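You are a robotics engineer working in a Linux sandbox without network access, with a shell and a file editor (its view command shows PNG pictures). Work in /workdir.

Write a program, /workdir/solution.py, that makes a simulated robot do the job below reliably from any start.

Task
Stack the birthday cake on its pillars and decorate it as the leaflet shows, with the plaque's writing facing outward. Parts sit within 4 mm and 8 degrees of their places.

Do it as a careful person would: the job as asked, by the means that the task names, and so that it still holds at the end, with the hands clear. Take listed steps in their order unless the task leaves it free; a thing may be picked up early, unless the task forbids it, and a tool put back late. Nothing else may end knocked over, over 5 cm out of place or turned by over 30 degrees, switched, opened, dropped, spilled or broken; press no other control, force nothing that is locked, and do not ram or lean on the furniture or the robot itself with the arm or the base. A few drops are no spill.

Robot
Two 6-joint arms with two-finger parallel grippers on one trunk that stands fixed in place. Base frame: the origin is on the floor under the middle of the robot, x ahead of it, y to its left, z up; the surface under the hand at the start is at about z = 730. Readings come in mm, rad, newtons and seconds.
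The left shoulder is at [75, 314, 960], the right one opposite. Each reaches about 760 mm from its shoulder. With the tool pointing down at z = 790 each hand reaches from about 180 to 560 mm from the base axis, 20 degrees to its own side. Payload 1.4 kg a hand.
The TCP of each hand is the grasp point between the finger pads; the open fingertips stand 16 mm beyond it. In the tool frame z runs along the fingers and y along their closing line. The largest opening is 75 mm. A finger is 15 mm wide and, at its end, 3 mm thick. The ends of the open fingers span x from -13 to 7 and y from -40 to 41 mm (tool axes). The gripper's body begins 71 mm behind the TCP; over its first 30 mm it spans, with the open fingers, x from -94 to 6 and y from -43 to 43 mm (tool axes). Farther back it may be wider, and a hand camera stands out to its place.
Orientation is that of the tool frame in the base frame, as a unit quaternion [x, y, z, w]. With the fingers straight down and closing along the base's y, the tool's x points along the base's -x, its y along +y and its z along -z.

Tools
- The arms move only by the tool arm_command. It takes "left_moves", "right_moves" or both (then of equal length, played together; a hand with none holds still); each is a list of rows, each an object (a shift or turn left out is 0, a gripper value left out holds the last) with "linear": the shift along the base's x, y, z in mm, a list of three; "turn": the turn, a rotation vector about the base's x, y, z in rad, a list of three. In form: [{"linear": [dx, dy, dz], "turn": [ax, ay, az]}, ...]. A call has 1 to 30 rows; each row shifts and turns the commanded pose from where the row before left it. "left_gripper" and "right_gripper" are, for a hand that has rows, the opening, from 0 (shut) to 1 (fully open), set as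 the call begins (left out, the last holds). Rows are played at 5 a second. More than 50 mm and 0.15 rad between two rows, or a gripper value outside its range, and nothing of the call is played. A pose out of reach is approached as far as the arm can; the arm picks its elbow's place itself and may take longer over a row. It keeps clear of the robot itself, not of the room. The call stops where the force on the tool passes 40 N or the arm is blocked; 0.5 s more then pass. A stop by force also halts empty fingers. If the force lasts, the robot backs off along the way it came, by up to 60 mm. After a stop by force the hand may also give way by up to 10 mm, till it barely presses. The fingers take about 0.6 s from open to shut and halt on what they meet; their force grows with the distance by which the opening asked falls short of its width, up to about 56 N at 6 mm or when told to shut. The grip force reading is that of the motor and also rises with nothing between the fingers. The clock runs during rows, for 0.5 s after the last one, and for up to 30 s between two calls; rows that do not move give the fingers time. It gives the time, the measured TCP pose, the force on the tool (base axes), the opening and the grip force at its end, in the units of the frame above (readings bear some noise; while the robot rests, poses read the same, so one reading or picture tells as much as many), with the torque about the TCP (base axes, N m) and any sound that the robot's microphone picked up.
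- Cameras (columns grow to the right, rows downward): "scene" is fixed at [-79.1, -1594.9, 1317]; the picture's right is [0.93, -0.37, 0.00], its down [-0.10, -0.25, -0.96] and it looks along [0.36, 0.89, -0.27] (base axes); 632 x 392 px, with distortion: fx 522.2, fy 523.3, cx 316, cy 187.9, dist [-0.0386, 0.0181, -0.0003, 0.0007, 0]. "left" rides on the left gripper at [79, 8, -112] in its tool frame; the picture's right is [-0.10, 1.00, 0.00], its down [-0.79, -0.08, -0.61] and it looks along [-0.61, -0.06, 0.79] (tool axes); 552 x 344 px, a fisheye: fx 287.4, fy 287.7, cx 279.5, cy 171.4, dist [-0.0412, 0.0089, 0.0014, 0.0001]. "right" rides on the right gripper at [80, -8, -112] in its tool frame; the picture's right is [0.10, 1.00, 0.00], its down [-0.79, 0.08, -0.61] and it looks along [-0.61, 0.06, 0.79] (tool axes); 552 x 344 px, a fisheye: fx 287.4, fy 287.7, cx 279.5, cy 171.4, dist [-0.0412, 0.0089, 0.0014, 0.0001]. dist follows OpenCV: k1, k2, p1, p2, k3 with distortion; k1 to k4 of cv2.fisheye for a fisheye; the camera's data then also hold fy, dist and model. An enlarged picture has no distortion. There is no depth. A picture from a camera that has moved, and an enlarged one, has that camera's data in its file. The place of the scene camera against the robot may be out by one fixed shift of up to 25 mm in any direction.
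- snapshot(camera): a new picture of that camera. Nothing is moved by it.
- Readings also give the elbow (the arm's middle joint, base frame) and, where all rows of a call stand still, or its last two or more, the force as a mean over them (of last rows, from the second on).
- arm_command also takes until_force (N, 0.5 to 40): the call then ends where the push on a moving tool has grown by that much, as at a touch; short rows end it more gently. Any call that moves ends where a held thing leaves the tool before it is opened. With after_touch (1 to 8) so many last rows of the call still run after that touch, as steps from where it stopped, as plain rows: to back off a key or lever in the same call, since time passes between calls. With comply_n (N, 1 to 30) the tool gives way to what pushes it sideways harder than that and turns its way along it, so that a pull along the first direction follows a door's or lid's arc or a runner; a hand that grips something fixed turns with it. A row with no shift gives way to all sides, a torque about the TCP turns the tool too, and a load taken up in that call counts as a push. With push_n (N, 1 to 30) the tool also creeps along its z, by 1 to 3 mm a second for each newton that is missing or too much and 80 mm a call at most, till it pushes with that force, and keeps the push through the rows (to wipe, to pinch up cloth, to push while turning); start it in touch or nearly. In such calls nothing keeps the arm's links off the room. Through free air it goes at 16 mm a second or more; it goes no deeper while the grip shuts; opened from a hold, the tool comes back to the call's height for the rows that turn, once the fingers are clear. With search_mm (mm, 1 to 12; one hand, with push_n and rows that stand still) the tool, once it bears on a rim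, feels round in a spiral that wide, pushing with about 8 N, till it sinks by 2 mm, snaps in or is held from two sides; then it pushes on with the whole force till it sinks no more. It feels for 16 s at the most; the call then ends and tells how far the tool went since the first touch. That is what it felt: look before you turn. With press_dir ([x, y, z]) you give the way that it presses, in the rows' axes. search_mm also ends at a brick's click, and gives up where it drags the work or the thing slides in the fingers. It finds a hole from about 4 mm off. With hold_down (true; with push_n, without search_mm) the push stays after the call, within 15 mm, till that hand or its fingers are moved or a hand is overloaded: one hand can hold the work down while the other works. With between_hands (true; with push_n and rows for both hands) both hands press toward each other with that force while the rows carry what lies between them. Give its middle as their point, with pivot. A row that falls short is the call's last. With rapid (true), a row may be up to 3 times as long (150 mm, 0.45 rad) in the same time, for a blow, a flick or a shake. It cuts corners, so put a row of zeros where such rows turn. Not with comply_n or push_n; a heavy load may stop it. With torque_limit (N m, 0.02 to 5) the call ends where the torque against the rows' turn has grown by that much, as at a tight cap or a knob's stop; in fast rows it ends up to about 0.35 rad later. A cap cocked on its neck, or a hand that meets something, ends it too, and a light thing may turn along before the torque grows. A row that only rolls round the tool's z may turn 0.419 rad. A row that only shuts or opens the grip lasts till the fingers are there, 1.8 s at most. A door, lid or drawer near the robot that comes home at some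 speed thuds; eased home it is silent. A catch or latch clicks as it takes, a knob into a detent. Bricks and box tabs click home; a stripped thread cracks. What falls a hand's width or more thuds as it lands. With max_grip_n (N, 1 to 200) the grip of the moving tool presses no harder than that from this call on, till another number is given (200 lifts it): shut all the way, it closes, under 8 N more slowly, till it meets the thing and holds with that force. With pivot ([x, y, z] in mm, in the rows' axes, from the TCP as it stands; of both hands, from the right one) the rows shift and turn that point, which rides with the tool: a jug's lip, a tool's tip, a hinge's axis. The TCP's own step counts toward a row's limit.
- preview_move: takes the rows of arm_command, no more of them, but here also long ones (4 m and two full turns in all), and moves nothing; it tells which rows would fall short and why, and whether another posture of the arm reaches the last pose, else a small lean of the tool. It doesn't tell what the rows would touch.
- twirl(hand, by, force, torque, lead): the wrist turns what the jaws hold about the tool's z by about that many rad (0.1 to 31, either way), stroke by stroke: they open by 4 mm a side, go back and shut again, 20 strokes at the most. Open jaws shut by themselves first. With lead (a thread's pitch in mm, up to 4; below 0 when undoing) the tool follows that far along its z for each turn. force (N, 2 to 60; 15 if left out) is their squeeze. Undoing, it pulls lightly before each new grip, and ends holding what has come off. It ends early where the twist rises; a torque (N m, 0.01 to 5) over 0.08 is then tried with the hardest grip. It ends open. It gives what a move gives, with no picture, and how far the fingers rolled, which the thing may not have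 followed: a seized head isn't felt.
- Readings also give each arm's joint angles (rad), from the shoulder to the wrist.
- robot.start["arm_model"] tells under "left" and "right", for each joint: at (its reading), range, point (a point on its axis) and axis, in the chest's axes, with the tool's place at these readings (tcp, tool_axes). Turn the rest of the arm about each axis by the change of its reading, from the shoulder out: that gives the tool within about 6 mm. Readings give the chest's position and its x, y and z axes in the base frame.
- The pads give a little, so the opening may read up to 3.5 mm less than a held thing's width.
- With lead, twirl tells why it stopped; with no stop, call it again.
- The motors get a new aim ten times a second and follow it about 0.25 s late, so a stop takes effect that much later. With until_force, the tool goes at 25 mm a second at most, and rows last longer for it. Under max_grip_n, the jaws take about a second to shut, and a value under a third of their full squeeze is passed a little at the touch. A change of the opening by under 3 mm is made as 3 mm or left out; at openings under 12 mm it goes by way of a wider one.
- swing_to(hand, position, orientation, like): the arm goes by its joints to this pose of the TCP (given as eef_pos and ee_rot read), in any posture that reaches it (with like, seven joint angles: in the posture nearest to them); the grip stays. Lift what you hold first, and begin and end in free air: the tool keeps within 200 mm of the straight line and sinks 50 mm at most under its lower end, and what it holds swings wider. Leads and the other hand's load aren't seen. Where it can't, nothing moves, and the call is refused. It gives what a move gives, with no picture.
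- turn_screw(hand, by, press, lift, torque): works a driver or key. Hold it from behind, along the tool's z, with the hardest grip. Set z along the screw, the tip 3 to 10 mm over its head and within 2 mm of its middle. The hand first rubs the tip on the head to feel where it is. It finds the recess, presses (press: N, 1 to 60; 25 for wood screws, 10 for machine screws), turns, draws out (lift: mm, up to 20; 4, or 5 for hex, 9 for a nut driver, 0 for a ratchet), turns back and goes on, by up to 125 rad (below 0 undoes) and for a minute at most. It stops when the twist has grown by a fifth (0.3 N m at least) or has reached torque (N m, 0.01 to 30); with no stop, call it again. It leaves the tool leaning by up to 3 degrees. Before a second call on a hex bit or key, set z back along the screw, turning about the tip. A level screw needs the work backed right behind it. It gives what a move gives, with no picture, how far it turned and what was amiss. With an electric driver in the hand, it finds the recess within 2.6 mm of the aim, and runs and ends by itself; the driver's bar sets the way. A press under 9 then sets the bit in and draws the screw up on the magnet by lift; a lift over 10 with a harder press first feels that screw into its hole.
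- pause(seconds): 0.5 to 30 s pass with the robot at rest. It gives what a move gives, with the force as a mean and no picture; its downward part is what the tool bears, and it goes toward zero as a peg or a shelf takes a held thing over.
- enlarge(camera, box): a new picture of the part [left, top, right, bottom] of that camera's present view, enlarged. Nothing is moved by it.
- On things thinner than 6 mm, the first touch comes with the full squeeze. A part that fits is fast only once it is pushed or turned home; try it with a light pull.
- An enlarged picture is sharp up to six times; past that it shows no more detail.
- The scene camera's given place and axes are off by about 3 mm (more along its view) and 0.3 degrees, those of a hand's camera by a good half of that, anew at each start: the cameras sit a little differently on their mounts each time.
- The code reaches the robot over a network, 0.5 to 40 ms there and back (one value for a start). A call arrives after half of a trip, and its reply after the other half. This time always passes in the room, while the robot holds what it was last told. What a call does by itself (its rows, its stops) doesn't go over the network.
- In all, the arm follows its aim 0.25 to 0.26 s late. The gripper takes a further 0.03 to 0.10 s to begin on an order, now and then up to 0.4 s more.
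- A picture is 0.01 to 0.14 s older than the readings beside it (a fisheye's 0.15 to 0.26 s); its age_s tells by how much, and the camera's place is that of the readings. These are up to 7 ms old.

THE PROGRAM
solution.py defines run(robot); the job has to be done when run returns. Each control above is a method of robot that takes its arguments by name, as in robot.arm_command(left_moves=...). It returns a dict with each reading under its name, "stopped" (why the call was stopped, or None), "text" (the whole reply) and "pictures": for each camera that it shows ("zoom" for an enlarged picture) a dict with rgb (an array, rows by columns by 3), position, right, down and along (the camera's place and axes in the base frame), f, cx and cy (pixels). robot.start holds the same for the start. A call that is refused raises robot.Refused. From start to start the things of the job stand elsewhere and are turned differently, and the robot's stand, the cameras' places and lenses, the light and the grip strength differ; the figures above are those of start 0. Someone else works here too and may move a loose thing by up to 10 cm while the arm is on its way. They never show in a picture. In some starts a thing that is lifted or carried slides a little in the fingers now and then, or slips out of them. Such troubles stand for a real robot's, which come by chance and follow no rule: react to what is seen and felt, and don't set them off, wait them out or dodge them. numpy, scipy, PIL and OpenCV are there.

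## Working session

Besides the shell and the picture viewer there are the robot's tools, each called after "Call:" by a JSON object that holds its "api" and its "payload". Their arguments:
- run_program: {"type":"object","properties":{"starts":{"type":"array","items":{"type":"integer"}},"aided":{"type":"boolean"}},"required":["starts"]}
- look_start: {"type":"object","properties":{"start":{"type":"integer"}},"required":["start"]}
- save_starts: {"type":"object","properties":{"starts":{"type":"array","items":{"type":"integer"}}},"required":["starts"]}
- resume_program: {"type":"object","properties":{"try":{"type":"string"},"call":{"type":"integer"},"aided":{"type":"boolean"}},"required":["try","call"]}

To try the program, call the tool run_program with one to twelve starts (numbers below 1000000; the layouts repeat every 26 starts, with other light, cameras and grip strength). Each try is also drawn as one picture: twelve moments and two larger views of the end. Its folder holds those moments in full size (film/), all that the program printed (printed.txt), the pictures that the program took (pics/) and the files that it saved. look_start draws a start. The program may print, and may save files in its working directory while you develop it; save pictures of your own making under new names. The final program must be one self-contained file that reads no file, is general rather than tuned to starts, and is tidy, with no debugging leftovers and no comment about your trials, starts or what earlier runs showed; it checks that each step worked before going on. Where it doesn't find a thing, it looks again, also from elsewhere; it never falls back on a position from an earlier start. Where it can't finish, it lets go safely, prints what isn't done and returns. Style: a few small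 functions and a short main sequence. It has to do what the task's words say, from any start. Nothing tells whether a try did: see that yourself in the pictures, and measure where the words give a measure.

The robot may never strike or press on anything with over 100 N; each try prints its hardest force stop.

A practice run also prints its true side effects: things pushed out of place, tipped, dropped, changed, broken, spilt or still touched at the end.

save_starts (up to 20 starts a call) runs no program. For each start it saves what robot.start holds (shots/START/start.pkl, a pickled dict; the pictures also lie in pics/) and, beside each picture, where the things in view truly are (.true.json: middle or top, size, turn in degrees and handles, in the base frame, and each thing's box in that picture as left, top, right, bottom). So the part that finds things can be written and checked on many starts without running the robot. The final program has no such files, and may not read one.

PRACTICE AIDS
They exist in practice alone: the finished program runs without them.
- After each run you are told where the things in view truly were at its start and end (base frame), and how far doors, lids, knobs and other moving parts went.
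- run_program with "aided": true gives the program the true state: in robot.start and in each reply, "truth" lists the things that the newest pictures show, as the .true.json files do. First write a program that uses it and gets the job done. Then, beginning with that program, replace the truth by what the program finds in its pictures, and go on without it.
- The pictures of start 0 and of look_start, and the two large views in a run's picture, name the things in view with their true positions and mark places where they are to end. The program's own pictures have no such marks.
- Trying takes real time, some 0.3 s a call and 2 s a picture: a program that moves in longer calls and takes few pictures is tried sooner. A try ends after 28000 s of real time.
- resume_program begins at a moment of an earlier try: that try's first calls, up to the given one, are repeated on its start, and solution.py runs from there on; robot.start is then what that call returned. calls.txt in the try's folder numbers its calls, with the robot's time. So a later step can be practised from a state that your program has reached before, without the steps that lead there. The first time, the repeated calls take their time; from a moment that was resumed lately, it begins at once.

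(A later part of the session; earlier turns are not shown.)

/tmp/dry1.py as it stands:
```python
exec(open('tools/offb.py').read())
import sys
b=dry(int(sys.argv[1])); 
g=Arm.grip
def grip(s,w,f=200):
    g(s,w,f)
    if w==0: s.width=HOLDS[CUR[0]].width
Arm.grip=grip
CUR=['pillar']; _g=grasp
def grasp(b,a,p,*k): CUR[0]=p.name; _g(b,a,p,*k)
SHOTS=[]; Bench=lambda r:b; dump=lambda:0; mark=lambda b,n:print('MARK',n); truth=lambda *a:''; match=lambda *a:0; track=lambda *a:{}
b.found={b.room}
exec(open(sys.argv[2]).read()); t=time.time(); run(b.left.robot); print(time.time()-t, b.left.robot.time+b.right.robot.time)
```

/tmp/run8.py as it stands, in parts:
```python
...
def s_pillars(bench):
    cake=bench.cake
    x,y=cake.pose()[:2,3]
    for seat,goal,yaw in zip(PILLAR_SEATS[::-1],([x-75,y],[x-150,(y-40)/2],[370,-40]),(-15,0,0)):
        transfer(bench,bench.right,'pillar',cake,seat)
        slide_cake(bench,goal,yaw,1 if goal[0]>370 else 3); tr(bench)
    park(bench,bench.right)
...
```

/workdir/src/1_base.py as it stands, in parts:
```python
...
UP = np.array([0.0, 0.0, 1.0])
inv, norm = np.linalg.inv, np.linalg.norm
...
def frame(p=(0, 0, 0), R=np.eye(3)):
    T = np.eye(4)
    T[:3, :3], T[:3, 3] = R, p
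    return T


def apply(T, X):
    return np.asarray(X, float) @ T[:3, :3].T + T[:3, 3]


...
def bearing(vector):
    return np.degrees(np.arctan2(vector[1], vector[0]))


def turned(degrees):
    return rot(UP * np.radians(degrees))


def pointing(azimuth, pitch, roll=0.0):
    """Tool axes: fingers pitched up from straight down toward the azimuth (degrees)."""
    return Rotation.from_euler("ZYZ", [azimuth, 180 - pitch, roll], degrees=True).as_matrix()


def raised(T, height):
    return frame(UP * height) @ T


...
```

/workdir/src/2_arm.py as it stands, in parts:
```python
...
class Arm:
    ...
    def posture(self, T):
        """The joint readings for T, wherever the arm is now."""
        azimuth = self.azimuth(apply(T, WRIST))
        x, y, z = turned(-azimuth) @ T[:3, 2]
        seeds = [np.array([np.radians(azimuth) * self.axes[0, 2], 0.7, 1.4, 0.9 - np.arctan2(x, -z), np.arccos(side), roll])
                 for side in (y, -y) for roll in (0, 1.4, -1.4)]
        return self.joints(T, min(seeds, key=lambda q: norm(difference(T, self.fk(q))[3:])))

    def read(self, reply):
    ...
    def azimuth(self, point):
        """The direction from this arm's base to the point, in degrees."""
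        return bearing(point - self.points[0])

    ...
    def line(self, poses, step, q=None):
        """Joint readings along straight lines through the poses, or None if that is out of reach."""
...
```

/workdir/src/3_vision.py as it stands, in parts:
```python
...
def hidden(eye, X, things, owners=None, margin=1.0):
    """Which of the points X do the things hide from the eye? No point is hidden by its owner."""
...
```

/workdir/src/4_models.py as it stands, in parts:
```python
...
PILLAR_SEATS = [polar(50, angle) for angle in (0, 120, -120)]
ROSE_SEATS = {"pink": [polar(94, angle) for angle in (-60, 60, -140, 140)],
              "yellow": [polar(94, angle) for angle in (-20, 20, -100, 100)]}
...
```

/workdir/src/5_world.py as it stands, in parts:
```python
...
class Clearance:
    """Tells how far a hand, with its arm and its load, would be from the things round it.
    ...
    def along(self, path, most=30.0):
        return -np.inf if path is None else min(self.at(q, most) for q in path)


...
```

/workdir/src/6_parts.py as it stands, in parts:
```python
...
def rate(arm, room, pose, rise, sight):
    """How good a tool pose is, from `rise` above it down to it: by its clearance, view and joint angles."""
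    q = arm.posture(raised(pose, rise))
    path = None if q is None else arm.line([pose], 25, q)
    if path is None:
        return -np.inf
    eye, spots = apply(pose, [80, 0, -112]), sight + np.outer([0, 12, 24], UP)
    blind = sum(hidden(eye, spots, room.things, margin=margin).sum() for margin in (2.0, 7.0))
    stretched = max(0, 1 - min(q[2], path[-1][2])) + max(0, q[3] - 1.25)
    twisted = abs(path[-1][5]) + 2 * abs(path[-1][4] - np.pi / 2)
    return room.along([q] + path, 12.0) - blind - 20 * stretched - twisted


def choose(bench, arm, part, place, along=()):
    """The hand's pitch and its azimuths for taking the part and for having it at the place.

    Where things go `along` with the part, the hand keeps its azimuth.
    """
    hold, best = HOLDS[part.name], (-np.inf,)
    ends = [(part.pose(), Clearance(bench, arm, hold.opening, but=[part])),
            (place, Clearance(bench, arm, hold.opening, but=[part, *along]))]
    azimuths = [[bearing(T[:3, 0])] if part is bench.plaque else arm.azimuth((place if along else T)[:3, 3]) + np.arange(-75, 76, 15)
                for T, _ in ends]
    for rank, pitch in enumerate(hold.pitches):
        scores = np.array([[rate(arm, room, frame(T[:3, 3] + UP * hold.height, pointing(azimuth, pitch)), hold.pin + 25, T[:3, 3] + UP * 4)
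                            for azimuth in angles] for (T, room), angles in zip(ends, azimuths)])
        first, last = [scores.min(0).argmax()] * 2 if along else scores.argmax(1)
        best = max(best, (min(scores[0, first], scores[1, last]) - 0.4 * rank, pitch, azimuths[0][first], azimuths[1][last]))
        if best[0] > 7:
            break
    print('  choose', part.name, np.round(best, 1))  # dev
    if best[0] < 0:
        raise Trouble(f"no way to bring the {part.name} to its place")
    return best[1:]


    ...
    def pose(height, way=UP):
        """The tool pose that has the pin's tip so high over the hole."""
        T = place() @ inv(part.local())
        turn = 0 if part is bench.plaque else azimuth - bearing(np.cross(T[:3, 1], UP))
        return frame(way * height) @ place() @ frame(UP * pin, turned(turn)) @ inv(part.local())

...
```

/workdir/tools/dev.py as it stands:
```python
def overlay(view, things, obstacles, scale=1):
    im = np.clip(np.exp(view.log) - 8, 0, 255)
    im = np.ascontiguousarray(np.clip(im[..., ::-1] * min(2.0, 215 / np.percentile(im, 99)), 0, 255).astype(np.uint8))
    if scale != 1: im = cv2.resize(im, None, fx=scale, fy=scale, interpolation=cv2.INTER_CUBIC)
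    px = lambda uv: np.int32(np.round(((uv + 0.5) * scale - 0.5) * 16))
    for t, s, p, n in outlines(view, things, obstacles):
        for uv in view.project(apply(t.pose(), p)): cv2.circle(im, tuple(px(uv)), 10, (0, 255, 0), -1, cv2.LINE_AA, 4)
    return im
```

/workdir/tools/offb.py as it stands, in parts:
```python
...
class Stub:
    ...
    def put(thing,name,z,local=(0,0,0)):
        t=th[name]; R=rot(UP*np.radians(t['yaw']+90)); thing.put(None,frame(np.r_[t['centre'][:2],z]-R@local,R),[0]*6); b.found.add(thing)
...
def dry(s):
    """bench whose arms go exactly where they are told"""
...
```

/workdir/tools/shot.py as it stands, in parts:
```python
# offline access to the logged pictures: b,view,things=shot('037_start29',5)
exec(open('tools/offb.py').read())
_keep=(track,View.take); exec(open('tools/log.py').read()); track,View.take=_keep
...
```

```bash
cd /workdir; cat > /tmp/t.py <<'EOF'
exec(open('tools/offb.py').read())
b=dry(17); arm=b.left
b.right.q=b.right.posture(frame([270,-430,990],pointing(-30,5)))
for t,s in zip(b.pillars,PILLAR_SEATS): t.put(b.cake,frame(s),[0]*6)
b.cake.put(None,frame([370,-42,820]),[0]*6)
def parts(room,pose,rise,sight):
    q = arm.posture(raised(pose, rise)); path = None if q is None else arm.line([pose], 25, q)
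    if path is None: return (-99,)
    eye, spots = apply(pose, [80, 0, -112]), sight + np.outer([0, 12, 24], UP)
    blind = sum(hidden(eye, spots, room.things, margin=margin).sum() for margin in (2.0, 7.0))
    stretched = max(0, 1 - min(q[2], path[-1][2])) + max(0, q[3] - 1.25)
    twisted = abs(path[-1][5]) + 2 * abs(path[-1][4] - np.pi / 2); c=room.along([q] + path, 12.0)
    return tuple(float(round(v,1)) for v in (c-blind-20*stretched-twisted,c,blind,20*stretched,twisted))
for c,seats in ROSE_SEATS.items():
  for seat in seats:
    part=min((p for p in b.things if p.name==c+' rose' and p.parent is b.tray),key=lambda p:norm(p.pose()[:3,3]-arm.points[0]))
    room=Clearance(b,arm,48,but=[part]); print(c,round(bearing(seat)))
    for p in (part.pose()[:3,3],apply(b.cake.pose(),seat)):
        print('   ',[(pitch,)+max((parts(room,frame(p+17*UP,pointing(arm.azimuth(p)+a,pitch)),48,p+4*UP),a) for a in range(-75,76,15)) for pitch in (20,25,30,35)])
    part.put(b.cake,frame(seat),[0]*6)
EOF
python3 /tmp/t.py | tr -d ','
```

```text
pink -60
    [(20 (6.1 6.1 0.0 0.0 0.0) 0) (25 (6.4 6.4 0.0 0.0 0.0) 0) (30 (6.7 6.7 0.0 0.0 0.0) 0) (35 (7.2 7.2 0.0 0.0 0.0) 0)]
    [(20 (-99) 75) (25 (1.6 6.4 0.0 4.8 0.0) 0) (30 (-0.4 5.7 3.0 2.1 1.0) -30) (35 (3.7 7.2 0.0 1.9 1.7) 45)]
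pink 60
    [(20 (6.1 6.1 0.0 0.0 0.0) 0) (25 (6.4 6.4 0.0 0.0 0.0) 0) (30 (6.7 6.7 0.0 0.0 0.0) 0) (35 (7.2 7.2 0.0 0.0 0.0) 0)]
    [(20 (6.1 6.1 0.0 0.0 0.0) 0) (25 (6.4 6.4 0.0 0.0 0.0) 0) (30 (6.7 6.7 0.0 0.0 0.0) 0) (35 (7.2 7.2 0.0 0.0 0.0) 0)]
pink -140
    [(20 (6.1 6.1 0.0 0.0 0.0) 0) (25 (6.4 6.4 0.0 0.0 0.0) 0) (30 (6.7 6.7 0.0 0.0 0.0) 0) (35 (7.2 7.2 0.0 0.0 0.0) 0)]
    [(20 (4.1 6.1 0.0 0.0 2.0) -75) (25 (1.6 3.8 0.0 0.0 2.2) -75) (30 (-3.1 -0.6 0.0 0.0 2.4) -75) (35 (-3.9 -3.9 0.0 0.0 0.0) 0)]
pink 140
    [(20 (5.5 5.5 0.0 0.0 0.0) 0) (25 (5.8 5.8 0.0 0.0 0.0) 0) (30 (6.1 6.1 0.0 0.0 0.0) 0) (35 (6.4 6.4 0.0 0.0 0.0) 0)]
    [(20 (3.7 4.2 0.0 0.0 0.4) 15) (25 (3.3 3.3 0.0 0.0 0.0) 0) (30 (6.7 6.7 0.0 0.0 0.0) 0) (35 (5.2 5.8 0.0 0.0 0.6) -15)]
yellow -20
    [(20 (6.1 6.1 0.0 0.0 0.0) 0) (25 (6.4 6.4 0.0 0.0 0.0) 0) (30 (6.7 6.7 0.0 0.0 0.0) 0) (35 (7.2 7.2 0.0 0.0 0.0) 0)]
    [(20 (-10.7 6.1 6.0 10.8 0.0) 0) (25 (-0.8 6.1 3.0 3.4 0.5) -15) (30 (-0.9 2.6 3.0 0.0 0.5) -15) (35 (-3.9 -0.3 3.0 0.0 0.6) -15)]
yellow 20
    [(20 (6.1 6.1 0.0 0.0 0.0) 0) (25 (6.4 6.4 0.0 0.0 0.0) 0) (30 (6.7 6.7 0.0 0.0 0.0) 0) (35 (7.2 7.2 0.0 0.0 0.0) 0)]
    [(20 (3.1 5.7 0.0 1.4 1.3) 45) (25 (0.4 6.4 3.0 1.1 1.8) 60) (30 (0.8 2.8 0.0 0.0 2.0) -60) (35 (5.0 7.2 0.0 0.0 2.2) -60)]
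yellow -100
    [(20 (6.1 6.1 0.0 0.0 0.0) 0) (25 (6.4 6.4 0.0 0.0 0.0) 0) (30 (6.7 6.7 0.0 0.0 0.0) 0) (35 (7.2 7.2 0.0 0.0 0.0) 0)]
    [(20 (3.2 6.1 0.0 3.0 0.0) 0) (25 (4.3 4.3 0.0 0.0 0.0) 0) (30 (0.2 0.2 0.0 0.0 0.0) 0) (35 (-3.3 -3.3 0.0 0.0 0.0) 0)]
yellow 100
    [(20 (6.1 6.1 0.0 0.0 0.0) 0) (25 (6.4 6.4 0.0 0.0 0.0) 0) (30 (6.7 6.7 0.0 0.0 0.0) 0) (35 (7.2 7.2 0.0 0.0 0.0) 0)]
    [(20 (4.5 6.1 0.0 0.0 1.7) -60) (25 (4.9 6.4 0.0 0.0 1.4) -45) (30 (5.6 6.7 0.0 0.0 1.1) -30) (35 (6.0 7.2 0.0 0.0 1.2) -30)]
```

```bash
cd /workdir; cat > /tmp/t.py <<'EOF'
exec(open('tools/offb.py').read())
b=dry(3); arm=b.left
b.right.q=b.right.posture(frame([270,-430,990],pointing(-30,5)))
for x,y,yaw in eval(sys.argv[1]):
  b.cake.put(None,frame([x,y,820],turned(yaw)),[0]*6); out=[]
  for t,s in zip(b.pillars,PILLAR_SEATS): t.put(b.cake,frame(s),[0]*6)
  roses=[t for t in b.things if 'rose' in t.name]
  for t in roses: t.put(b.tray,frame(),[0]*6)
  for part,seat in zip(roses,ROSE_SEATS['pink']+ROSE_SEATS['yellow']):
    room=Clearance(b,arm,48,but=[part]); p=apply(b.cake.pose(),seat); best=(-99,0,0)
    for pitch in (25,20,30,35):
        best=max(best,*((round(float(rate(arm,room,frame(p+17*UP,pointing(arm.azimuth(p)+a,pitch)),45,p+4*UP)),1),pitch,a) for a in range(-75,76,15)))
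        if best[0]>5: break
    out.append(best); part.put(b.cake,frame(seat),[0]*6)
  print(x,y,yaw,min(out)[0],str(out).replace(',',''),flush=True)
EOF
python3 /tmp/t.py "[(312,-65,0),(330,-40,0),(350,-40,0),(350,-15,0),(330,-15,0),(312,-40,0)]" > /tmp/a.txt & python3 /tmp/t.py "[(370,-15,0),(330,-65,0),(340,-40,10),(340,-40,-10),(312,-65,10),(312,-65,-10)]" > /tmp/b.txt; wait; cat /tmp/a.txt /tmp/b.txt
```

```text
312 -65 0 0.1 [(5.8 25 0) (6.4 25 0) (1.1 25 -75) (0.1 35 -15) (3.7 25 -15) (5.0 35 -60) (4.6 20 15) (5.1 25 -30)]
330 -40 0 2.4 [(6.4 25 0) (6.4 25 0) (3.2 20 -60) (2.4 35 -15) (3.4 25 30) (5.0 35 -60) (4.8 20 15) (5.6 30 -30)]
350 -40 0 2.3 [(5.3 25 0) (6.4 25 0) (4.1 20 -75) (3.9 35 -15) (2.3 25 -15) (5.0 35 -60) (3.6 20 15) (5.6 30 -30)]
350 -15 0 3.8 [(6.4 25 0) (6.4 25 0) (4.1 20 -75) (5.4 35 -15) (3.8 20 30) (4.8 20 45) (6.1 20 0) (5.6 30 -30)]
330 -15 0 2.4 [(6.4 25 0) (6.4 25 0) (2.4 20 -60) (3.9 35 -15) (5.3 20 30) (5.0 35 -60) (4.8 20 -45) (5.6 30 -30)]
312 -40 0 -0.2 [(6.4 25 0) (6.4 25 0) (1.1 20 -60) (-0.2 35 -15) (3.4 20 -30) (5.0 35 -60) (5.2 20 15) (5.6 30 -30)]
370 -15 0 1.9 [(6.4 25 0) (6.4 25 0) (4.1 20 -75) (6.6 35 -15) (1.9 25 -15) (4.8 20 45) (6.1 20 0) (5.6 30 -30)]
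330 -65 0 1.1 [(5.3 35 45) (6.4 25 0) (3.8 20 -60) (1.1 35 -15) (2.7 25 -15) (5.0 35 -60) (3.4 25 0) (5.6 30 -30)]
340 -40 10 -2.2 [(6.4 25 0) (6.4 25 0) (4.5 20 -60) (-2.2 35 -15) (4.7 20 -15) (5.0 35 -60) (4.5 20 15) (5.4 25 -30)]
340 -40 -10 2.9 [(6.4 25 0) (6.4 25 0) (3.8 20 -75) (5.2 30 -15) (2.9 25 15) (4.8 20 45) (6.1 20 0) (5.1 30 -45)]
312 -65 10 -3.5 [(5.8 25 0) (6.4 25 0) (4.5 20 -60) (-3.5 35 -15) (4.6 20 -15) (5.5 35 -45) (3.9 25 15) (5.4 25 -30)]
312 -65 -10 -1.4 [(6.3 25 0) (6.4 25 0) (-1.4 25 -75) (6.6 35 -15) (1.9 25 -15) (4.8 20 45) (6.1 20 0) (5.6 30 -30)]
```

```bash
cd /workdir; python3 - <<'EOF'
s=open('src/6_parts.py').read()
s=s.replace('''    return room.along([q] + path, 12.0) - blind -''','''    gap = room.along([q] + path, 12.0)
    return min(gap, 4 * gap - 9) - blind -''').replace("if best[0] < 0:","if best[0] < -6:")
open('src/6_parts.py','w').write(s)
s=open('/tmp/run8.py').read()
s=s.replace("[x-150,(y-40)/2],[370,-40]),(-15,0,0))","[x-150,(y-35)/2],[350,-20]),(-15,0,-3))")
open('/tmp/run8.py','w').write(s)
EOF
(timeout 550 python3 /tmp/dry1.py 17 /tmp/run8.py 2>&1 | grep  "choose\|FAIL\|DONE\|^[0-9]*\.[0-9]* " | cut -c1-160 > /tmp/a.txt &  timeout 550 python3 /tmp/dry1.py 24 /tmp/run8.py 2>&1 | grep  "choose\|FAIL\|DONE\|^[0-9]*\.[0-9]* " | cut -c1-160 > /tmp/b.txt; wait); paste /tmp/a.txt /tmp/b.txt;  ./build.sh tools/dev.py tools/log.py /tmp/run8.py
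```

```text
  choose pillar [  9.7  30.  -24.7  23. ]	  choose pillar [  9.3  50.  -24.7  21.3]
  choose pillar [ 9.4 30.  28.2 28.2]	  choose pillar [ 9.1 50.  25.  25. ]
  choose pillar [ 11.1  30.  -30.   34.6]	  choose pillar [  8.   45.  -45.   30.8]
  choose pillar [11.2 30.  40.4 40.4]	  choose pillar [ 7.7 45.  35.2 35.2]
  choose pillar [ 12.   25.  -21.9  31.5]	  choose pillar [  8.9  40.  -21.9  12.8]
  choose pillar [11.9 25.  35.6 35.6]	  choose pillar [ 8.  40.   8.1  8.1]
  choose pink rose [ 4.  40.   7.  -7.2]	  choose pillar [12.  25.  50.5 50.5]
  choose pink rose [  6.4  25.   -7.7 -39.2]	  choose pink rose [  6.4  25.    9.6 -48.6]
  choose pink rose [   2.9   15.     6.4 -122.2]	  choose pink rose [  6.4  25.   -5.6 -34.2]
  choose pink rose [  4.6  40.   -6.6 -68.8]	  choose pink rose [   3.3   20.    11.1 -134. ]
  choose yellow rose [ -0.   25.   -0.4 -60.6]	  choose pink rose [  5.1  40.   -2.5 -64.1]
  choose yellow rose [   3.8   35.   -14.7 -100.5]	  choose yellow rose [  2.6  25.    1.6 -11.6]
  choose yellow rose [  3.6  25.  -21.2 -58.4]	  choose yellow rose [   3.9   30.   -12.  -111. ]
  choose yellow rose [  5.4  35.   -0.1 -59.1]	  choose yellow rose [  3.   20.    4.1 -40.1]
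  choose plaque [ 8.1 15.   0.   1. ]	  choose yellow rose [  5.2  30.  -17.5 -68.8]
  choose plaque [ 8.1 15.   0.   1. ]	  choose plaque [ 9.  15.   0.   2.3]
  choose pillar [11.9 25.  38.3 38.3]	  choose plaque [ 9.  15.   0.   2.3]
  choose crown [  8.7  30.  -12.9 -55.2]	  choose pillar [12.  25.  41.2 41.2]
  choose candle [  9.4  30.  -18.8 -25.6]	  choose crown [  8.2  30.  -23.4 -55.3]
  choose candle [ 11.4  30.    0.1 -35.9]	  choose candle [  9.4  30.   12.3 -26. ]
  choose candle [ 11.2  30.    6.  -74.9]	  choose candle [ 11.2  30.    6.  -51.2]
  choose candle [ 10.8  30.   -5.8 -50. ]	  choose candle [ 10.8  30.    0.  -75.1]
  choose candle [ 10.3  30.  -11.5 -74.9]	  choose candle [ 11.   30.  -13.7 -50.1]
  choose candle [ 11.5  30.  -16.9 -39.6]	  choose candle [ 10.5  30.   -5.5 -74.9]
ALL DONE	  choose candle [ 11.5  30.  -10.5 -39.5]
156.73434400558472 1028.900000000001	ALL DONE
	199.18247652053833 1058.9000000000012
```

```bash
cd /workdir; ls; wc -l src/*.py tools/*.py /tmp/run8.py; cat build.sh; cat /tmp/run8.py
```

```text
build.sh
pics
runs
shots
solution.py
src
start0
tools
view
  187 src/1_base.py
  244 src/2_arm.py
  231 src/3_vision.py
   87 src/4_models.py
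  165 src/5_world.py
  166 src/6_parts.py
   58 src/7_slide.py
  143 src/8_tier.py
   57 tools/ba.py
   29 tools/base.py
    8 tools/dev.py
   39 tools/errm.py
   11 tools/hy.py
   35 tools/kin.py
   57 tools/log.py
   13 tools/mont.py
   14 tools/off.py
   53 tools/offb.py
   15 tools/plot.py
   17 tools/raw.py
    8 tools/replay.py
    8 tools/res.py
   35 tools/shape.py
   14 tools/shot.py
   29 tools/t_cake.py
   16 tools/tab.py
   51 tools/vis.py
   56 /tmp/run8.py
 1846 total
#!/bin/bash
# build.sh [extra files]: joins the sources into solution.py
cat src/[1-9]_*.py "$@" > solution.py


def survey(bench):
    left, right = bench.left, bench.right
    park(bench, right)
    find(bench, left, bench.tray)
    find(bench, left, bench.cake)
    View(left, bench.cake.pose()[:3,3]+[230,-50,0], 130)
    park(bench, left)
    for thing in (bench.cake, bench.stand, bench.block):
        find(bench, right, thing)
    bench.beyond.base = frame([450, bench.block.pose()[1, 3], TABLE])
    bench.found.add(bench.beyond)

def tr(bench):
    t=bench.left.robot.snapshot(camera='scene').get('truth',[]); print('  TRUE',[(x['name'][:5],x['centre'],x['yaw']+90) for x in t if 'tier' in x['name']])
def s_pillars(bench):
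    cake=bench.cake
    x,y=cake.pose()[:2,3]
    for seat,goal,yaw in zip(PILLAR_SEATS[::-1],([x-75,y],[x-150,(y-35)/2],[350,-20]),(-15,0,-3)):
        transfer(bench,bench.right,'pillar',cake,seat)
        slide_cake(bench,goal,yaw,1 if goal[0]>370 else 3); tr(bench)
    park(bench,bench.right)
def s_roses(bench):
    for colour,seats in ROSE_SEATS.items():
        for seat in seats: transfer(bench,bench.left,colour+' rose',bench.cake,seat)
    park(bench,bench.left)
def s_plaque(bench):
    try: choose(bench,bench.right,bench.plaque,bench.cake.pose()@frame(PLAQUE_SEAT))
    except Trouble: slide_cake(bench,[435,-35],0); tr(bench)
    transfer(bench,bench.right,'plaque',bench.cake,PLAQUE_SEAT)
def s_arrange(bench):
    bench.left.home=bench.stand.pose()[:2,3]
    slide_cake(bench,[312,-65],bearing(bench.tier.pose()[:3,0]))
    shove(bench,bench.tier,bench.cake.pose()[:2,3]+[205,-73],3.5); tr(bench)
def s_stack(bench):
    stack(bench); tr(bench)
def s_top(bench):
    transfer(bench,bench.left,'crown',bench.tier,np.zeros(3))
    for seat in CANDLE_SEATS: transfer(bench,bench.left,'candle',bench.tier,seat)
    park(bench,bench.left)
def s_stand(bench):
    find(bench,bench.right,bench.stand)
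    shove(bench,bench.stand,bench.left.home,1.0); park(bench,bench.right)
STEPS=[survey,s_pillars,s_roses,s_plaque,s_arrange,s_stack,s_top,s_stand]
def run(robot):
  import traceback
  try:
    if 'STATE' in globals(): bench=restore(robot); first=[s.__name__ for s in STEPS].index(FROM)+1
    else: bench=Bench(robot); first=0
    for step in STEPS[first:]:
        step(bench); mark(bench,step.__name__)
    print('\n'*50+'ALL DONE')
  except Exception as e:
    traceback.print_exc(file=__import__('sys').stdout); mark(bench,'end'); print('\n'*50+'FAILED in',step.__name__,repr(e))
  finally: dump()
```

```bash
cd /workdir; cat src/1_base.py src/2_arm.py
```

```text
import collections
import contextlib
import functools
import itertools

import cv2
import numpy as np
from scipy import ndimage
from scipy.spatial import ConvexHull
from scipy.spatial.transform import Rotation

UP = np.array([0.0, 0.0, 1.0])
inv, norm = np.linalg.inv, np.linalg.norm


class Trouble(Exception):
    """A step did not work."""


# ---------------------------------------------------------------- geometry

def rot(vector):
    return cv2.Rodrigues(np.asarray(vector, float))[0]


def rotvec(R):
    return Rotation.from_matrix(R).as_rotvec()


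def frame(p=(0, 0, 0), R=np.eye(3)):
    T = np.eye(4)
    T[:3, :3], T[:3, 3] = R, p
    return T


def apply(T, X):
    return np.asarray(X, float) @ T[:3, :3].T + T[:3, 3]


def polar(radius, degrees, z=0.0):
    return np.array([radius * np.cos(np.radians(degrees)), radius * np.sin(np.radians(degrees)), z])


def bearing(vector):
    return np.degrees(np.arctan2(vector[1], vector[0]))


def turned(degrees):
    return rot(UP * np.radians(degrees))


def pointing(azimuth, pitch, roll=0.0):
    """Tool axes: fingers pitched up from straight down toward the azimuth (degrees)."""
    return Rotation.from_euler("ZYZ", [azimuth, 180 - pitch, roll], degrees=True).as_matrix()


def raised(T, height):
    return frame(UP * height) @ T


def between(A, B, s):
    return frame(A[:3, 3] + s * (B[:3, 3] - A[:3, 3]), rot(s * rotvec(B[:3, :3] @ A[:3, :3].T)) @ A[:3, :3])


def glide(A, B, step):
    """Poses from A to B, at most `step` mm apart."""
    return [between(A, B, s) for s in np.linspace(0, 1, max(4, int(norm(A[:3, 3] - B[:3, 3]) / step) + 2))]


def eased(path):
    """The path with a last short step, which makes for a gentle stop."""
    return path if len(path) < 2 else [*path[:-1], 0.25 * path[-2] + 0.75 * path[-1], path[-1]]


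def difference(A, B):
    """Shift and turn that take pose B to pose A."""
    return np.r_[A[:3, 3] - B[:3, 3], rotvec(A[:3, :3] @ B[:3, :3].T)]


class Belief:
    """Kalman state shared by the arms' joint errors and the poses of all things."""

    def __init__(self):
        self.x, self.P = np.zeros(0), np.zeros((0, 0))

    def add(self, sigma):
        index = len(self.x) + np.arange(len(sigma))
        self.x, self.P = np.pad(self.x, (0, len(sigma))), np.pad(self.P, (0, len(sigma)))
        self.reset(index, sigma)
        return index

    def reset(self, index, sigma):
        self.x[index], self.P[index], self.P[:, index] = 0, 0, 0
        self.loosen(index, sigma)

    def loosen(self, index, sigma, keep=np.ones(6)):
        self.x[index] *= keep
        self.P[index] *= keep[:, None]
        self.P[:, index] *= keep
        self.P[index, index] += np.square(sigma)

    def save(self):
        return self.x.copy(), self.P.copy()

    def restore(self, state):
        self.x, self.P = state[0].copy(), state[1].copy()

    def update(self, prior, H, residual, weight):
        """One pass of an iterated update; `prior` is the state before the first pass."""
        x, P = prior
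        self.P = np.linalg.solve(np.eye(len(x)) + P @ (H.T * weight) @ H, P)
        self.x = x + self.P @ (H.T @ (weight * (residual + H @ (self.x - x))))


class Solid:
    """A convex piece of a thing. Its colour tells its outline in a picture, true to `sigma` mm."""

    def __init__(self, points, colour=None, sigma=0.3):
        self.points, self.colour, self.sigma = np.asarray(points, float), colour, sigma
        self.centre = self.points.mean(0)
        self.radius = norm(self.points - self.centre, axis=1).max()
        self.planes = None
        if np.ptp(self.points, axis=0).min() > 0:
            self.planes = np.unique(ConvexHull(self.points).equations.round(4), axis=0)

    def distance(self, X):
        return (X @ self.planes[:, :3].T + self.planes[:, 3]).max(-1)

    def hides(self, eye, X, margin):
        """Which sight lines from the eye to the points X pass through this solid?"""
        length = norm(X - eye, axis=1)
        start = self.planes[:, :3] @ eye + self.planes[:, 3] - margin
        slope = (X - eye) @ self.planes[:, :3].T / length[:, None] + 1e-12
        enter = np.where(slope < 0, -start / slope, 0).max(1)
        leave = np.where(slope > 0, -start / slope, np.inf).min(1)
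        return (enter < leave) & (leave > 0) & (enter < length - 4 * margin)


def lathe(profile, centre=(0, 0, 0)):
    """Points of a round body from (height, radius) pairs."""
    angles = np.linspace(0, 360, 20 + int(max(r for _, r in profile) / 2), endpoint=False)
    rings = [ring for a, b in zip(profile, profile[1:]) for ring in np.linspace(a, b, int(abs(a[0] - b[0]) / 20) + 2)[1:]]
    return np.array([polar(r, a, z) + centre for z, r in profile[:1] + rings for a in angles])


def box(x, y, z):
    return np.array(list(itertools.product(x, y, z)), float)


def wire(*corners):
    """Points along the edges of the convex body with these corners."""
    corners = np.concatenate(corners)
    edges = {pair for face in ConvexHull(corners).simplices for pair in itertools.combinations(sorted(face), 2)}
    return np.concatenate([np.linspace(corners[a], corners[b], int(norm(corners[a] - corners[b]) / 12) + 2) for a, b in edges])


class Thing:
    """A rigid body whose pose on its parent (a thing, an arm or the room) is part of the belief.

    Its marks (point, colour, radius) are the spots by which it is found in a picture.
    """

    def __init__(self, belief, name, solids=(), marks=()):
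        self.belief, self.name, self.solids, self.marks = belief, name, list(solids), list(marks)
        self.index = belief.add([0] * 6)
        self.parent, self.base = None, np.eye(4)

    def put(self, parent, base, sigma):
        self.parent, self.base = parent, base
        self.belief.reset(self.index, sigma)
        return self

    def local(self):
        x = self.belief.x[self.index]
        return self.base @ frame(x[:3], rot(x[3:]))

    def pose(self):
        return self.parent.pose() @ self.local() if self.parent else self.local()

    def twists(self):
        """How each state moves the body: velocity at the base origin above, spin below."""
        J = self.parent.twists() if self.parent else np.zeros((6, len(self.belief.x)))
        T = self.pose()
        axes = (T @ inv(self.local()) @ self.base)[:3, :3]
        J[:3, self.index[:3]], J[3:, self.index[3:]] = axes, axes
        J[:3, self.index[3:]] = np.cross(T[:3, 3], axes.T).T
        return J


# ---------------------------------------------------------------- arms

WRIST = [-44, 0, -186]


def finger(side):
    tip, knee = box([-9, 4], [0, 3], [16.5]), box([-35], [0, 14], [-25])
    pieces = wire(tip, knee, box([-35, 7], [0, 27], [-55])), wire(knee, box([-94, 7], [0, 27], [-55, -71]))
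    return [Solid(piece * [1, side, 1]) for piece in pieces]


def palm():
    return [Solid(wire(box([-94, 6], [-45, 45], [-60, -101]))), Solid(lathe([(-101, 36), (-205, 38)], (-44, 0, 0)))]


def camera_on_stalk():
    return [Solid(wire(box([-10], [-10, 10], [-122, -145]), box([72, 108], [-25, 25], [-113, -147])))]


class Arm:
    """One arm. Its poses are true ones: the readings plus the joint errors that the pictures show."""

    OFFSET = np.array([14, 55, 55, 55, 35, 40]) / 1000
    STIFFNESS = np.array([80, 80, 80, 10, 10, 10]) * 1000
    DRIFT = np.array([4, 4, 5, 7, 7, 8]) / 1000
    NOISE = np.array([2, 4, 6.5, 3.8, 3.5, 3.5]) / 1000
    USED = [0, 1, 3, 4, 5, 6]

    def __init__(self, robot, side, belief):
        self.robot, self.side, self.belief = robot, side, belief
        model, chest = robot.start["arm_model"][side], np.array(robot.start["chest position"])
        self.zero, self.range, self.points, self.axes = (np.array(model[key])[self.USED]
                                                         for key in ("at", "range", "point", "axis"))
        self.points, self.axes = self.points + chest, self.axes / norm(self.axes, axis=1)[:, None]
        self.rest = frame(model["tcp"] + chest, Rotation.from_matrix(np.array(model["tool_axes"]).T).as_matrix())
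        self.offset, self.drift = belief.add(self.OFFSET), belief.add(self.DRIFT)
        H = np.zeros((3, len(belief.x)))
        H[:, self.offset] = self.jacobian(self.zero)[:3]
        belief.update(belief.save(), H, np.zeros(3), np.full(3, 1 / 5 ** 2))  # the fingertips are read to a few mm
        self.camera = Thing(belief, "camera", camera_on_stalk()).put(self, np.eye(4), [1.2] * 3 + [0.002] * 3)
        self.body = [Thing(belief, "hand", solids).put(self, np.eye(4), [0] * 6)
                     for solids in (finger(1), finger(-1), palm())]
        self.sag, self.way, self.play = np.zeros(6), np.zeros(6), np.array([7.5, 25, 17, 17, 14, 15]) / 1000
        self.q = self.zero
        self.read(robot.start)
        self.synchronise()

    def chain(self, q):
        R, t, points, axes = np.eye(3), np.zeros(3), [], []
        for point, axis, angle in zip(self.points, self.axes, q - self.zero):
            points.append(R @ point + t)
            axes.append(R @ axis)
            turn = rot(axis * angle)
            t, R = t + R @ (point - turn @ point), R @ turn
        return frame(t, R) @ self.rest, np.array(points), np.array(axes)

    def fk(self, q):
        return self.chain(q)[0]

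    def jacobian(self, q, at=None):
        T, points, axes = self.chain(q)
        return np.r_[np.cross(axes, (T[:3, 3] if at is None else at) - points).T, axes.T]

    def error(self):
        return self.belief.x[self.offset] + self.belief.x[self.drift]

    def pose(self):
        return self.fk(self.q + self.error())

    def twists(self):
        J = np.zeros((6, len(self.belief.x)))
        J[:, self.offset] = J[:, self.drift] = self.jacobian(self.q + self.error(), np.zeros(3))
        return J

    def joints(self, T, seed=None):
        """The joint readings that put the tool at T, or None if it is out of reach."""
        weight, error = np.array([1, 1, 1, 200, 200, 200]), self.error()
        q = self.q if seed is None else seed
        for _ in range(25):
            miss = weight * difference(T, self.fk(q + error))
            if norm(miss) < 0.05:
                return q if np.all((q > self.range[:, 0] + 0.06) & (q < self.range[:, 1] - 0.06)) and q[2] < 2.7 else None
            J = weight[:, None] * self.jacobian(q + error)
            step = np.linalg.solve(J.T @ J + 10 * np.eye(6), J.T @ miss)
            q = q + step * min(1, 0.4 / np.abs(step).max())
            q[2] = max(q[2], 0.45)
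        return None

    def posture(self, T):
        """The joint readings for T, wherever the arm is now."""
        azimuth = self.azimuth(apply(T, WRIST))
        x, y, z = turned(-azimuth) @ T[:3, 2]
        seeds = [np.array([np.radians(azimuth) * self.axes[0, 2], 0.7, 1.4, 0.9 - np.arctan2(x, -z), np.arccos(side), roll])
                 for side in (y, -y) for roll in (0, 1.4, -1.4)]
        return self.joints(T, min(seeds, key=lambda q: norm(difference(T, self.fk(q))[3:])))

    def read(self, reply):
        get = lambda key: np.array(reply[f"{self.side}_{key}"])
        q, weight = get("joint angles")[self.USED], np.array([4, 4, 4, 700, 700, 700])
        miss = difference(frame(get("eef_pos"), Rotation.from_quat(get("ee_rot")).as_matrix()), self.fk(q))
        J = weight[:, None] * self.jacobian(q)
        q = q + np.linalg.solve(J.T @ J + 1e6 * np.eye(6), J.T @ (weight * miss))
        keep = np.exp(-np.abs(q - self.q) / 0.2)
        self.belief.loosen(self.drift, self.DRIFT * np.sqrt(1 - keep ** 2), keep)
        self.q, self.width, self.force = q, float(get("gripper_width")), get("wrist_force")
        self.body[0].base, self.body[1].base = frame([0, self.width / 2, 0]), frame([0, -self.width / 2, 0])

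    def azimuth(self, point):
        """The direction from this arm's base to the point, in degrees."""
        return bearing(point - self.points[0])

    def synchronise(self):
        """Make the commanded pose the present one."""
        self.command, T = self.q, self.fk(self.q)
        with contextlib.suppress(self.robot.Refused):
            self.read(self.robot.swing_to(hand=self.side, position=T[:3, 3].tolist(),
                                          orientation=Rotation.from_matrix(T[:3, :3]).as_quat().tolist()))

    def follow(self, path, learn=True):
        """Lead the joints through a path, each one ahead by its friction's dead band, which is learnt.

        A joint that is to stay is told the middle of its band, where no noise stirs it.
        """
        commands, last, lag, start = [], self.q, self.command - self.q, self.q
        for q in path:
            self.way = np.sign(q - last) * (np.abs(q - last) > 3e-4)
            new = self.sag + self.way * self.play
            if np.abs(new - lag).max() > 0.01:
                commands.append(last + lag + 0.8 * (new - lag))
            commands.append(q + new)
            last, lag = q, new
        drive({self: commands + commands[-1:] * 2})
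        if learn:
            surprise = np.clip(path[-1] - self.q, -0.012, 0.012) * np.abs(self.way)
            pulled = (self.way * (self.q - start) > 0.002) | (self.way * surprise > 0)
            self.sag = self.sag + 0.2 * surprise * pulled
            self.play = self.play + 0.12 * self.way * surprise * pulled

    def line(self, poses, step, q=None):
        """Joint readings along straight lines through the poses, or None if that is out of reach."""
        q = self.q if q is None else q
        path, T = [], self.fk(q + self.error())
        for goal in poses:
            gap = difference(goal, T)
            n = int(max(norm(gap[:3]) / step, norm(gap[3:]) / 0.12)) + 1
            for s in np.arange(1, n + 1) / n:
                q = self.joints(between(T, goal, s), q)
                if q is None:
                    return None
                path.append(q)
            T = goal
        return path

    def move(self, *poses, step=35.0, learn=True):
        path = self.line(poses, step)
        if path is None:
            raise Trouble(f"the {self.side} arm cannot reach")
        self.follow(eased(path), learn)

    def slant(self, point):
        """The way in which a point rises when only the shoulder turns, per mm of height."""
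        way = self.jacobian(self.q + self.error(), point)[:3, 1]
        return way / way[2]

    def nudge(self, goal, point, learn=True):
        """One fine step toward the goal, by those joints that gain more than their scatter costs.

        `point` (tool frame) is the spot that counts. Returns False if no step would help.
        """
        T, weight = self.pose(), np.diag([1, 1, 0.4, 40, 40, 30])
        weight[:2, 2] = -self.slant(apply(T, point))[:2]
        miss = difference(goal @ frame(point), T @ frame(point))
        J = weight @ self.jacobian(self.q + self.error(), apply(T, point))
        scatter, best = (self.NOISE * norm(J, axis=0)) ** 2, (norm(weight @ miss) ** 2, np.zeros(6))
        for used in itertools.product([0, 1], repeat=6):
            step = np.linalg.solve((J * used).T @ (J * used) + 60 * np.eye(6), (J * used).T @ weight @ miss)
            cost = norm(J @ step - weight @ miss) ** 2 + scatter @ used
            if cost < best[0] - 1e-6:
                best = cost, step
        if best[1].any():
            n = int(norm(miss[:3]) / 4) + 1
            self.follow([self.q + best[1] * k / n for k in range(1, n + 1)], learn)
        return best[1].any()

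    def settle(self, goal, point=(0, 0, 0), tries=4):
        """Nudge until no step would help. Returns False if none was needed."""
        return sum(1 for _ in itertools.takewhile(lambda _: self.nudge(goal, point), range(tries))) > 0

    def strained(self, poses, point, force):
        """Commands that take the tool through the poses while it exerts the force at that point of it."""
        path, commands = [self.q], []
        for T in poses:
            path.append(self.joints(T, path[-1]))
            if path[-1] is None:
                raise Trouble(f"the {self.side} arm cannot reach")
        self.way, path = np.clip((path[4] - path[1]) / 0.002, -1, 1), path[1:2] * 2 + path[1:] + path[-1:] * 2
        for last, q in zip(path[:1] + path, path):
            self.way = np.clip(self.way + (q - last) / 0.005 * (len(commands) > 5), -1, 1)
            J = self.jacobian(q + self.error(), apply(self.fk(q + self.error()), point))[:3]
            commands.append(q + self.sag + self.way * self.play + J.T @ force / self.STIFFNESS)
        return commands + np.outer(np.clip(1 - np.arange(1, len(path) + 1) / 4, 0, 1), self.command - commands[0])

    def haul(self, start, goal, point, force, step=5.0):
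        drive({self: self.strained(glide(start, goal, step), point, force)})

    def shake(self):
        """Stir the joints that steer the tool sideways within their dead bands, so that they give way to it."""
        stir = 0.8 * self.play * [[1, 0, 0, 1, 1, 0], [-1, 0, 0, 1, -1, 0]]
        middle, self.way = self.command - self.way * np.abs(stir[0]) / 0.8, self.way * (stir[0] == 0)
        drive({self: [middle + sign * way for way in stir for sign in (1, 1, -1, -1)] + [middle] * 2})

    def relax(self):
        self.haul(self.pose(), self.pose(), np.zeros(3), np.zeros(3))

    def load(self, point):
        """The force with which the tool pushes at that point of it, told by how far the joints trail."""
        J = self.jacobian(self.q + self.error(), apply(self.pose(), point))[:3]
        trail = self.command - self.q - self.sag - self.way * self.play
        return np.linalg.lstsq((J / self.STIFFNESS / self.play).T, trail / self.play)[0]

    def grip(self, width, force=200):
        drive({self: [self.command] * 4}, **{f"{self.side}_gripper": min(width / 75, 1.0)}, max_grip_n=force)


def drive(plans, **options):
    """Play the joint commands planned for one arm, or for both in step."""
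    rows = []
    for commands in zip(*plans.values()):
        steps = np.array([difference(arm.fk(q), arm.fk(arm.command)) for arm, q in zip(plans, commands)])
        n = int(max(norm(steps[:, :3], axis=1).max() / 49, norm(steps[:, 3:], axis=1).max() / 0.145)) + 1
        rows += [[{"linear": step[:3], "turn": step[3:]} for step in (steps / n).tolist()]] * n
        for arm, q in zip(plans, commands):
            arm.command = q
    for start in range(0, len(rows), 30):
        moves = {f"{arm.side}_moves": [row[k] for row in rows[start:start + 30]] for k, arm in enumerate(plans)}
        reply = arm.robot.arm_command(**moves, **options)
        for arm in plans:
            arm.read(reply)
        if reply["stopped"] or "out of reach" in reply["text"]:
            for arm in plans:
                arm.synchronise()
            raise Trouble(f"an arm was stopped ({reply['stopped'] or 'out of reach'})")
```

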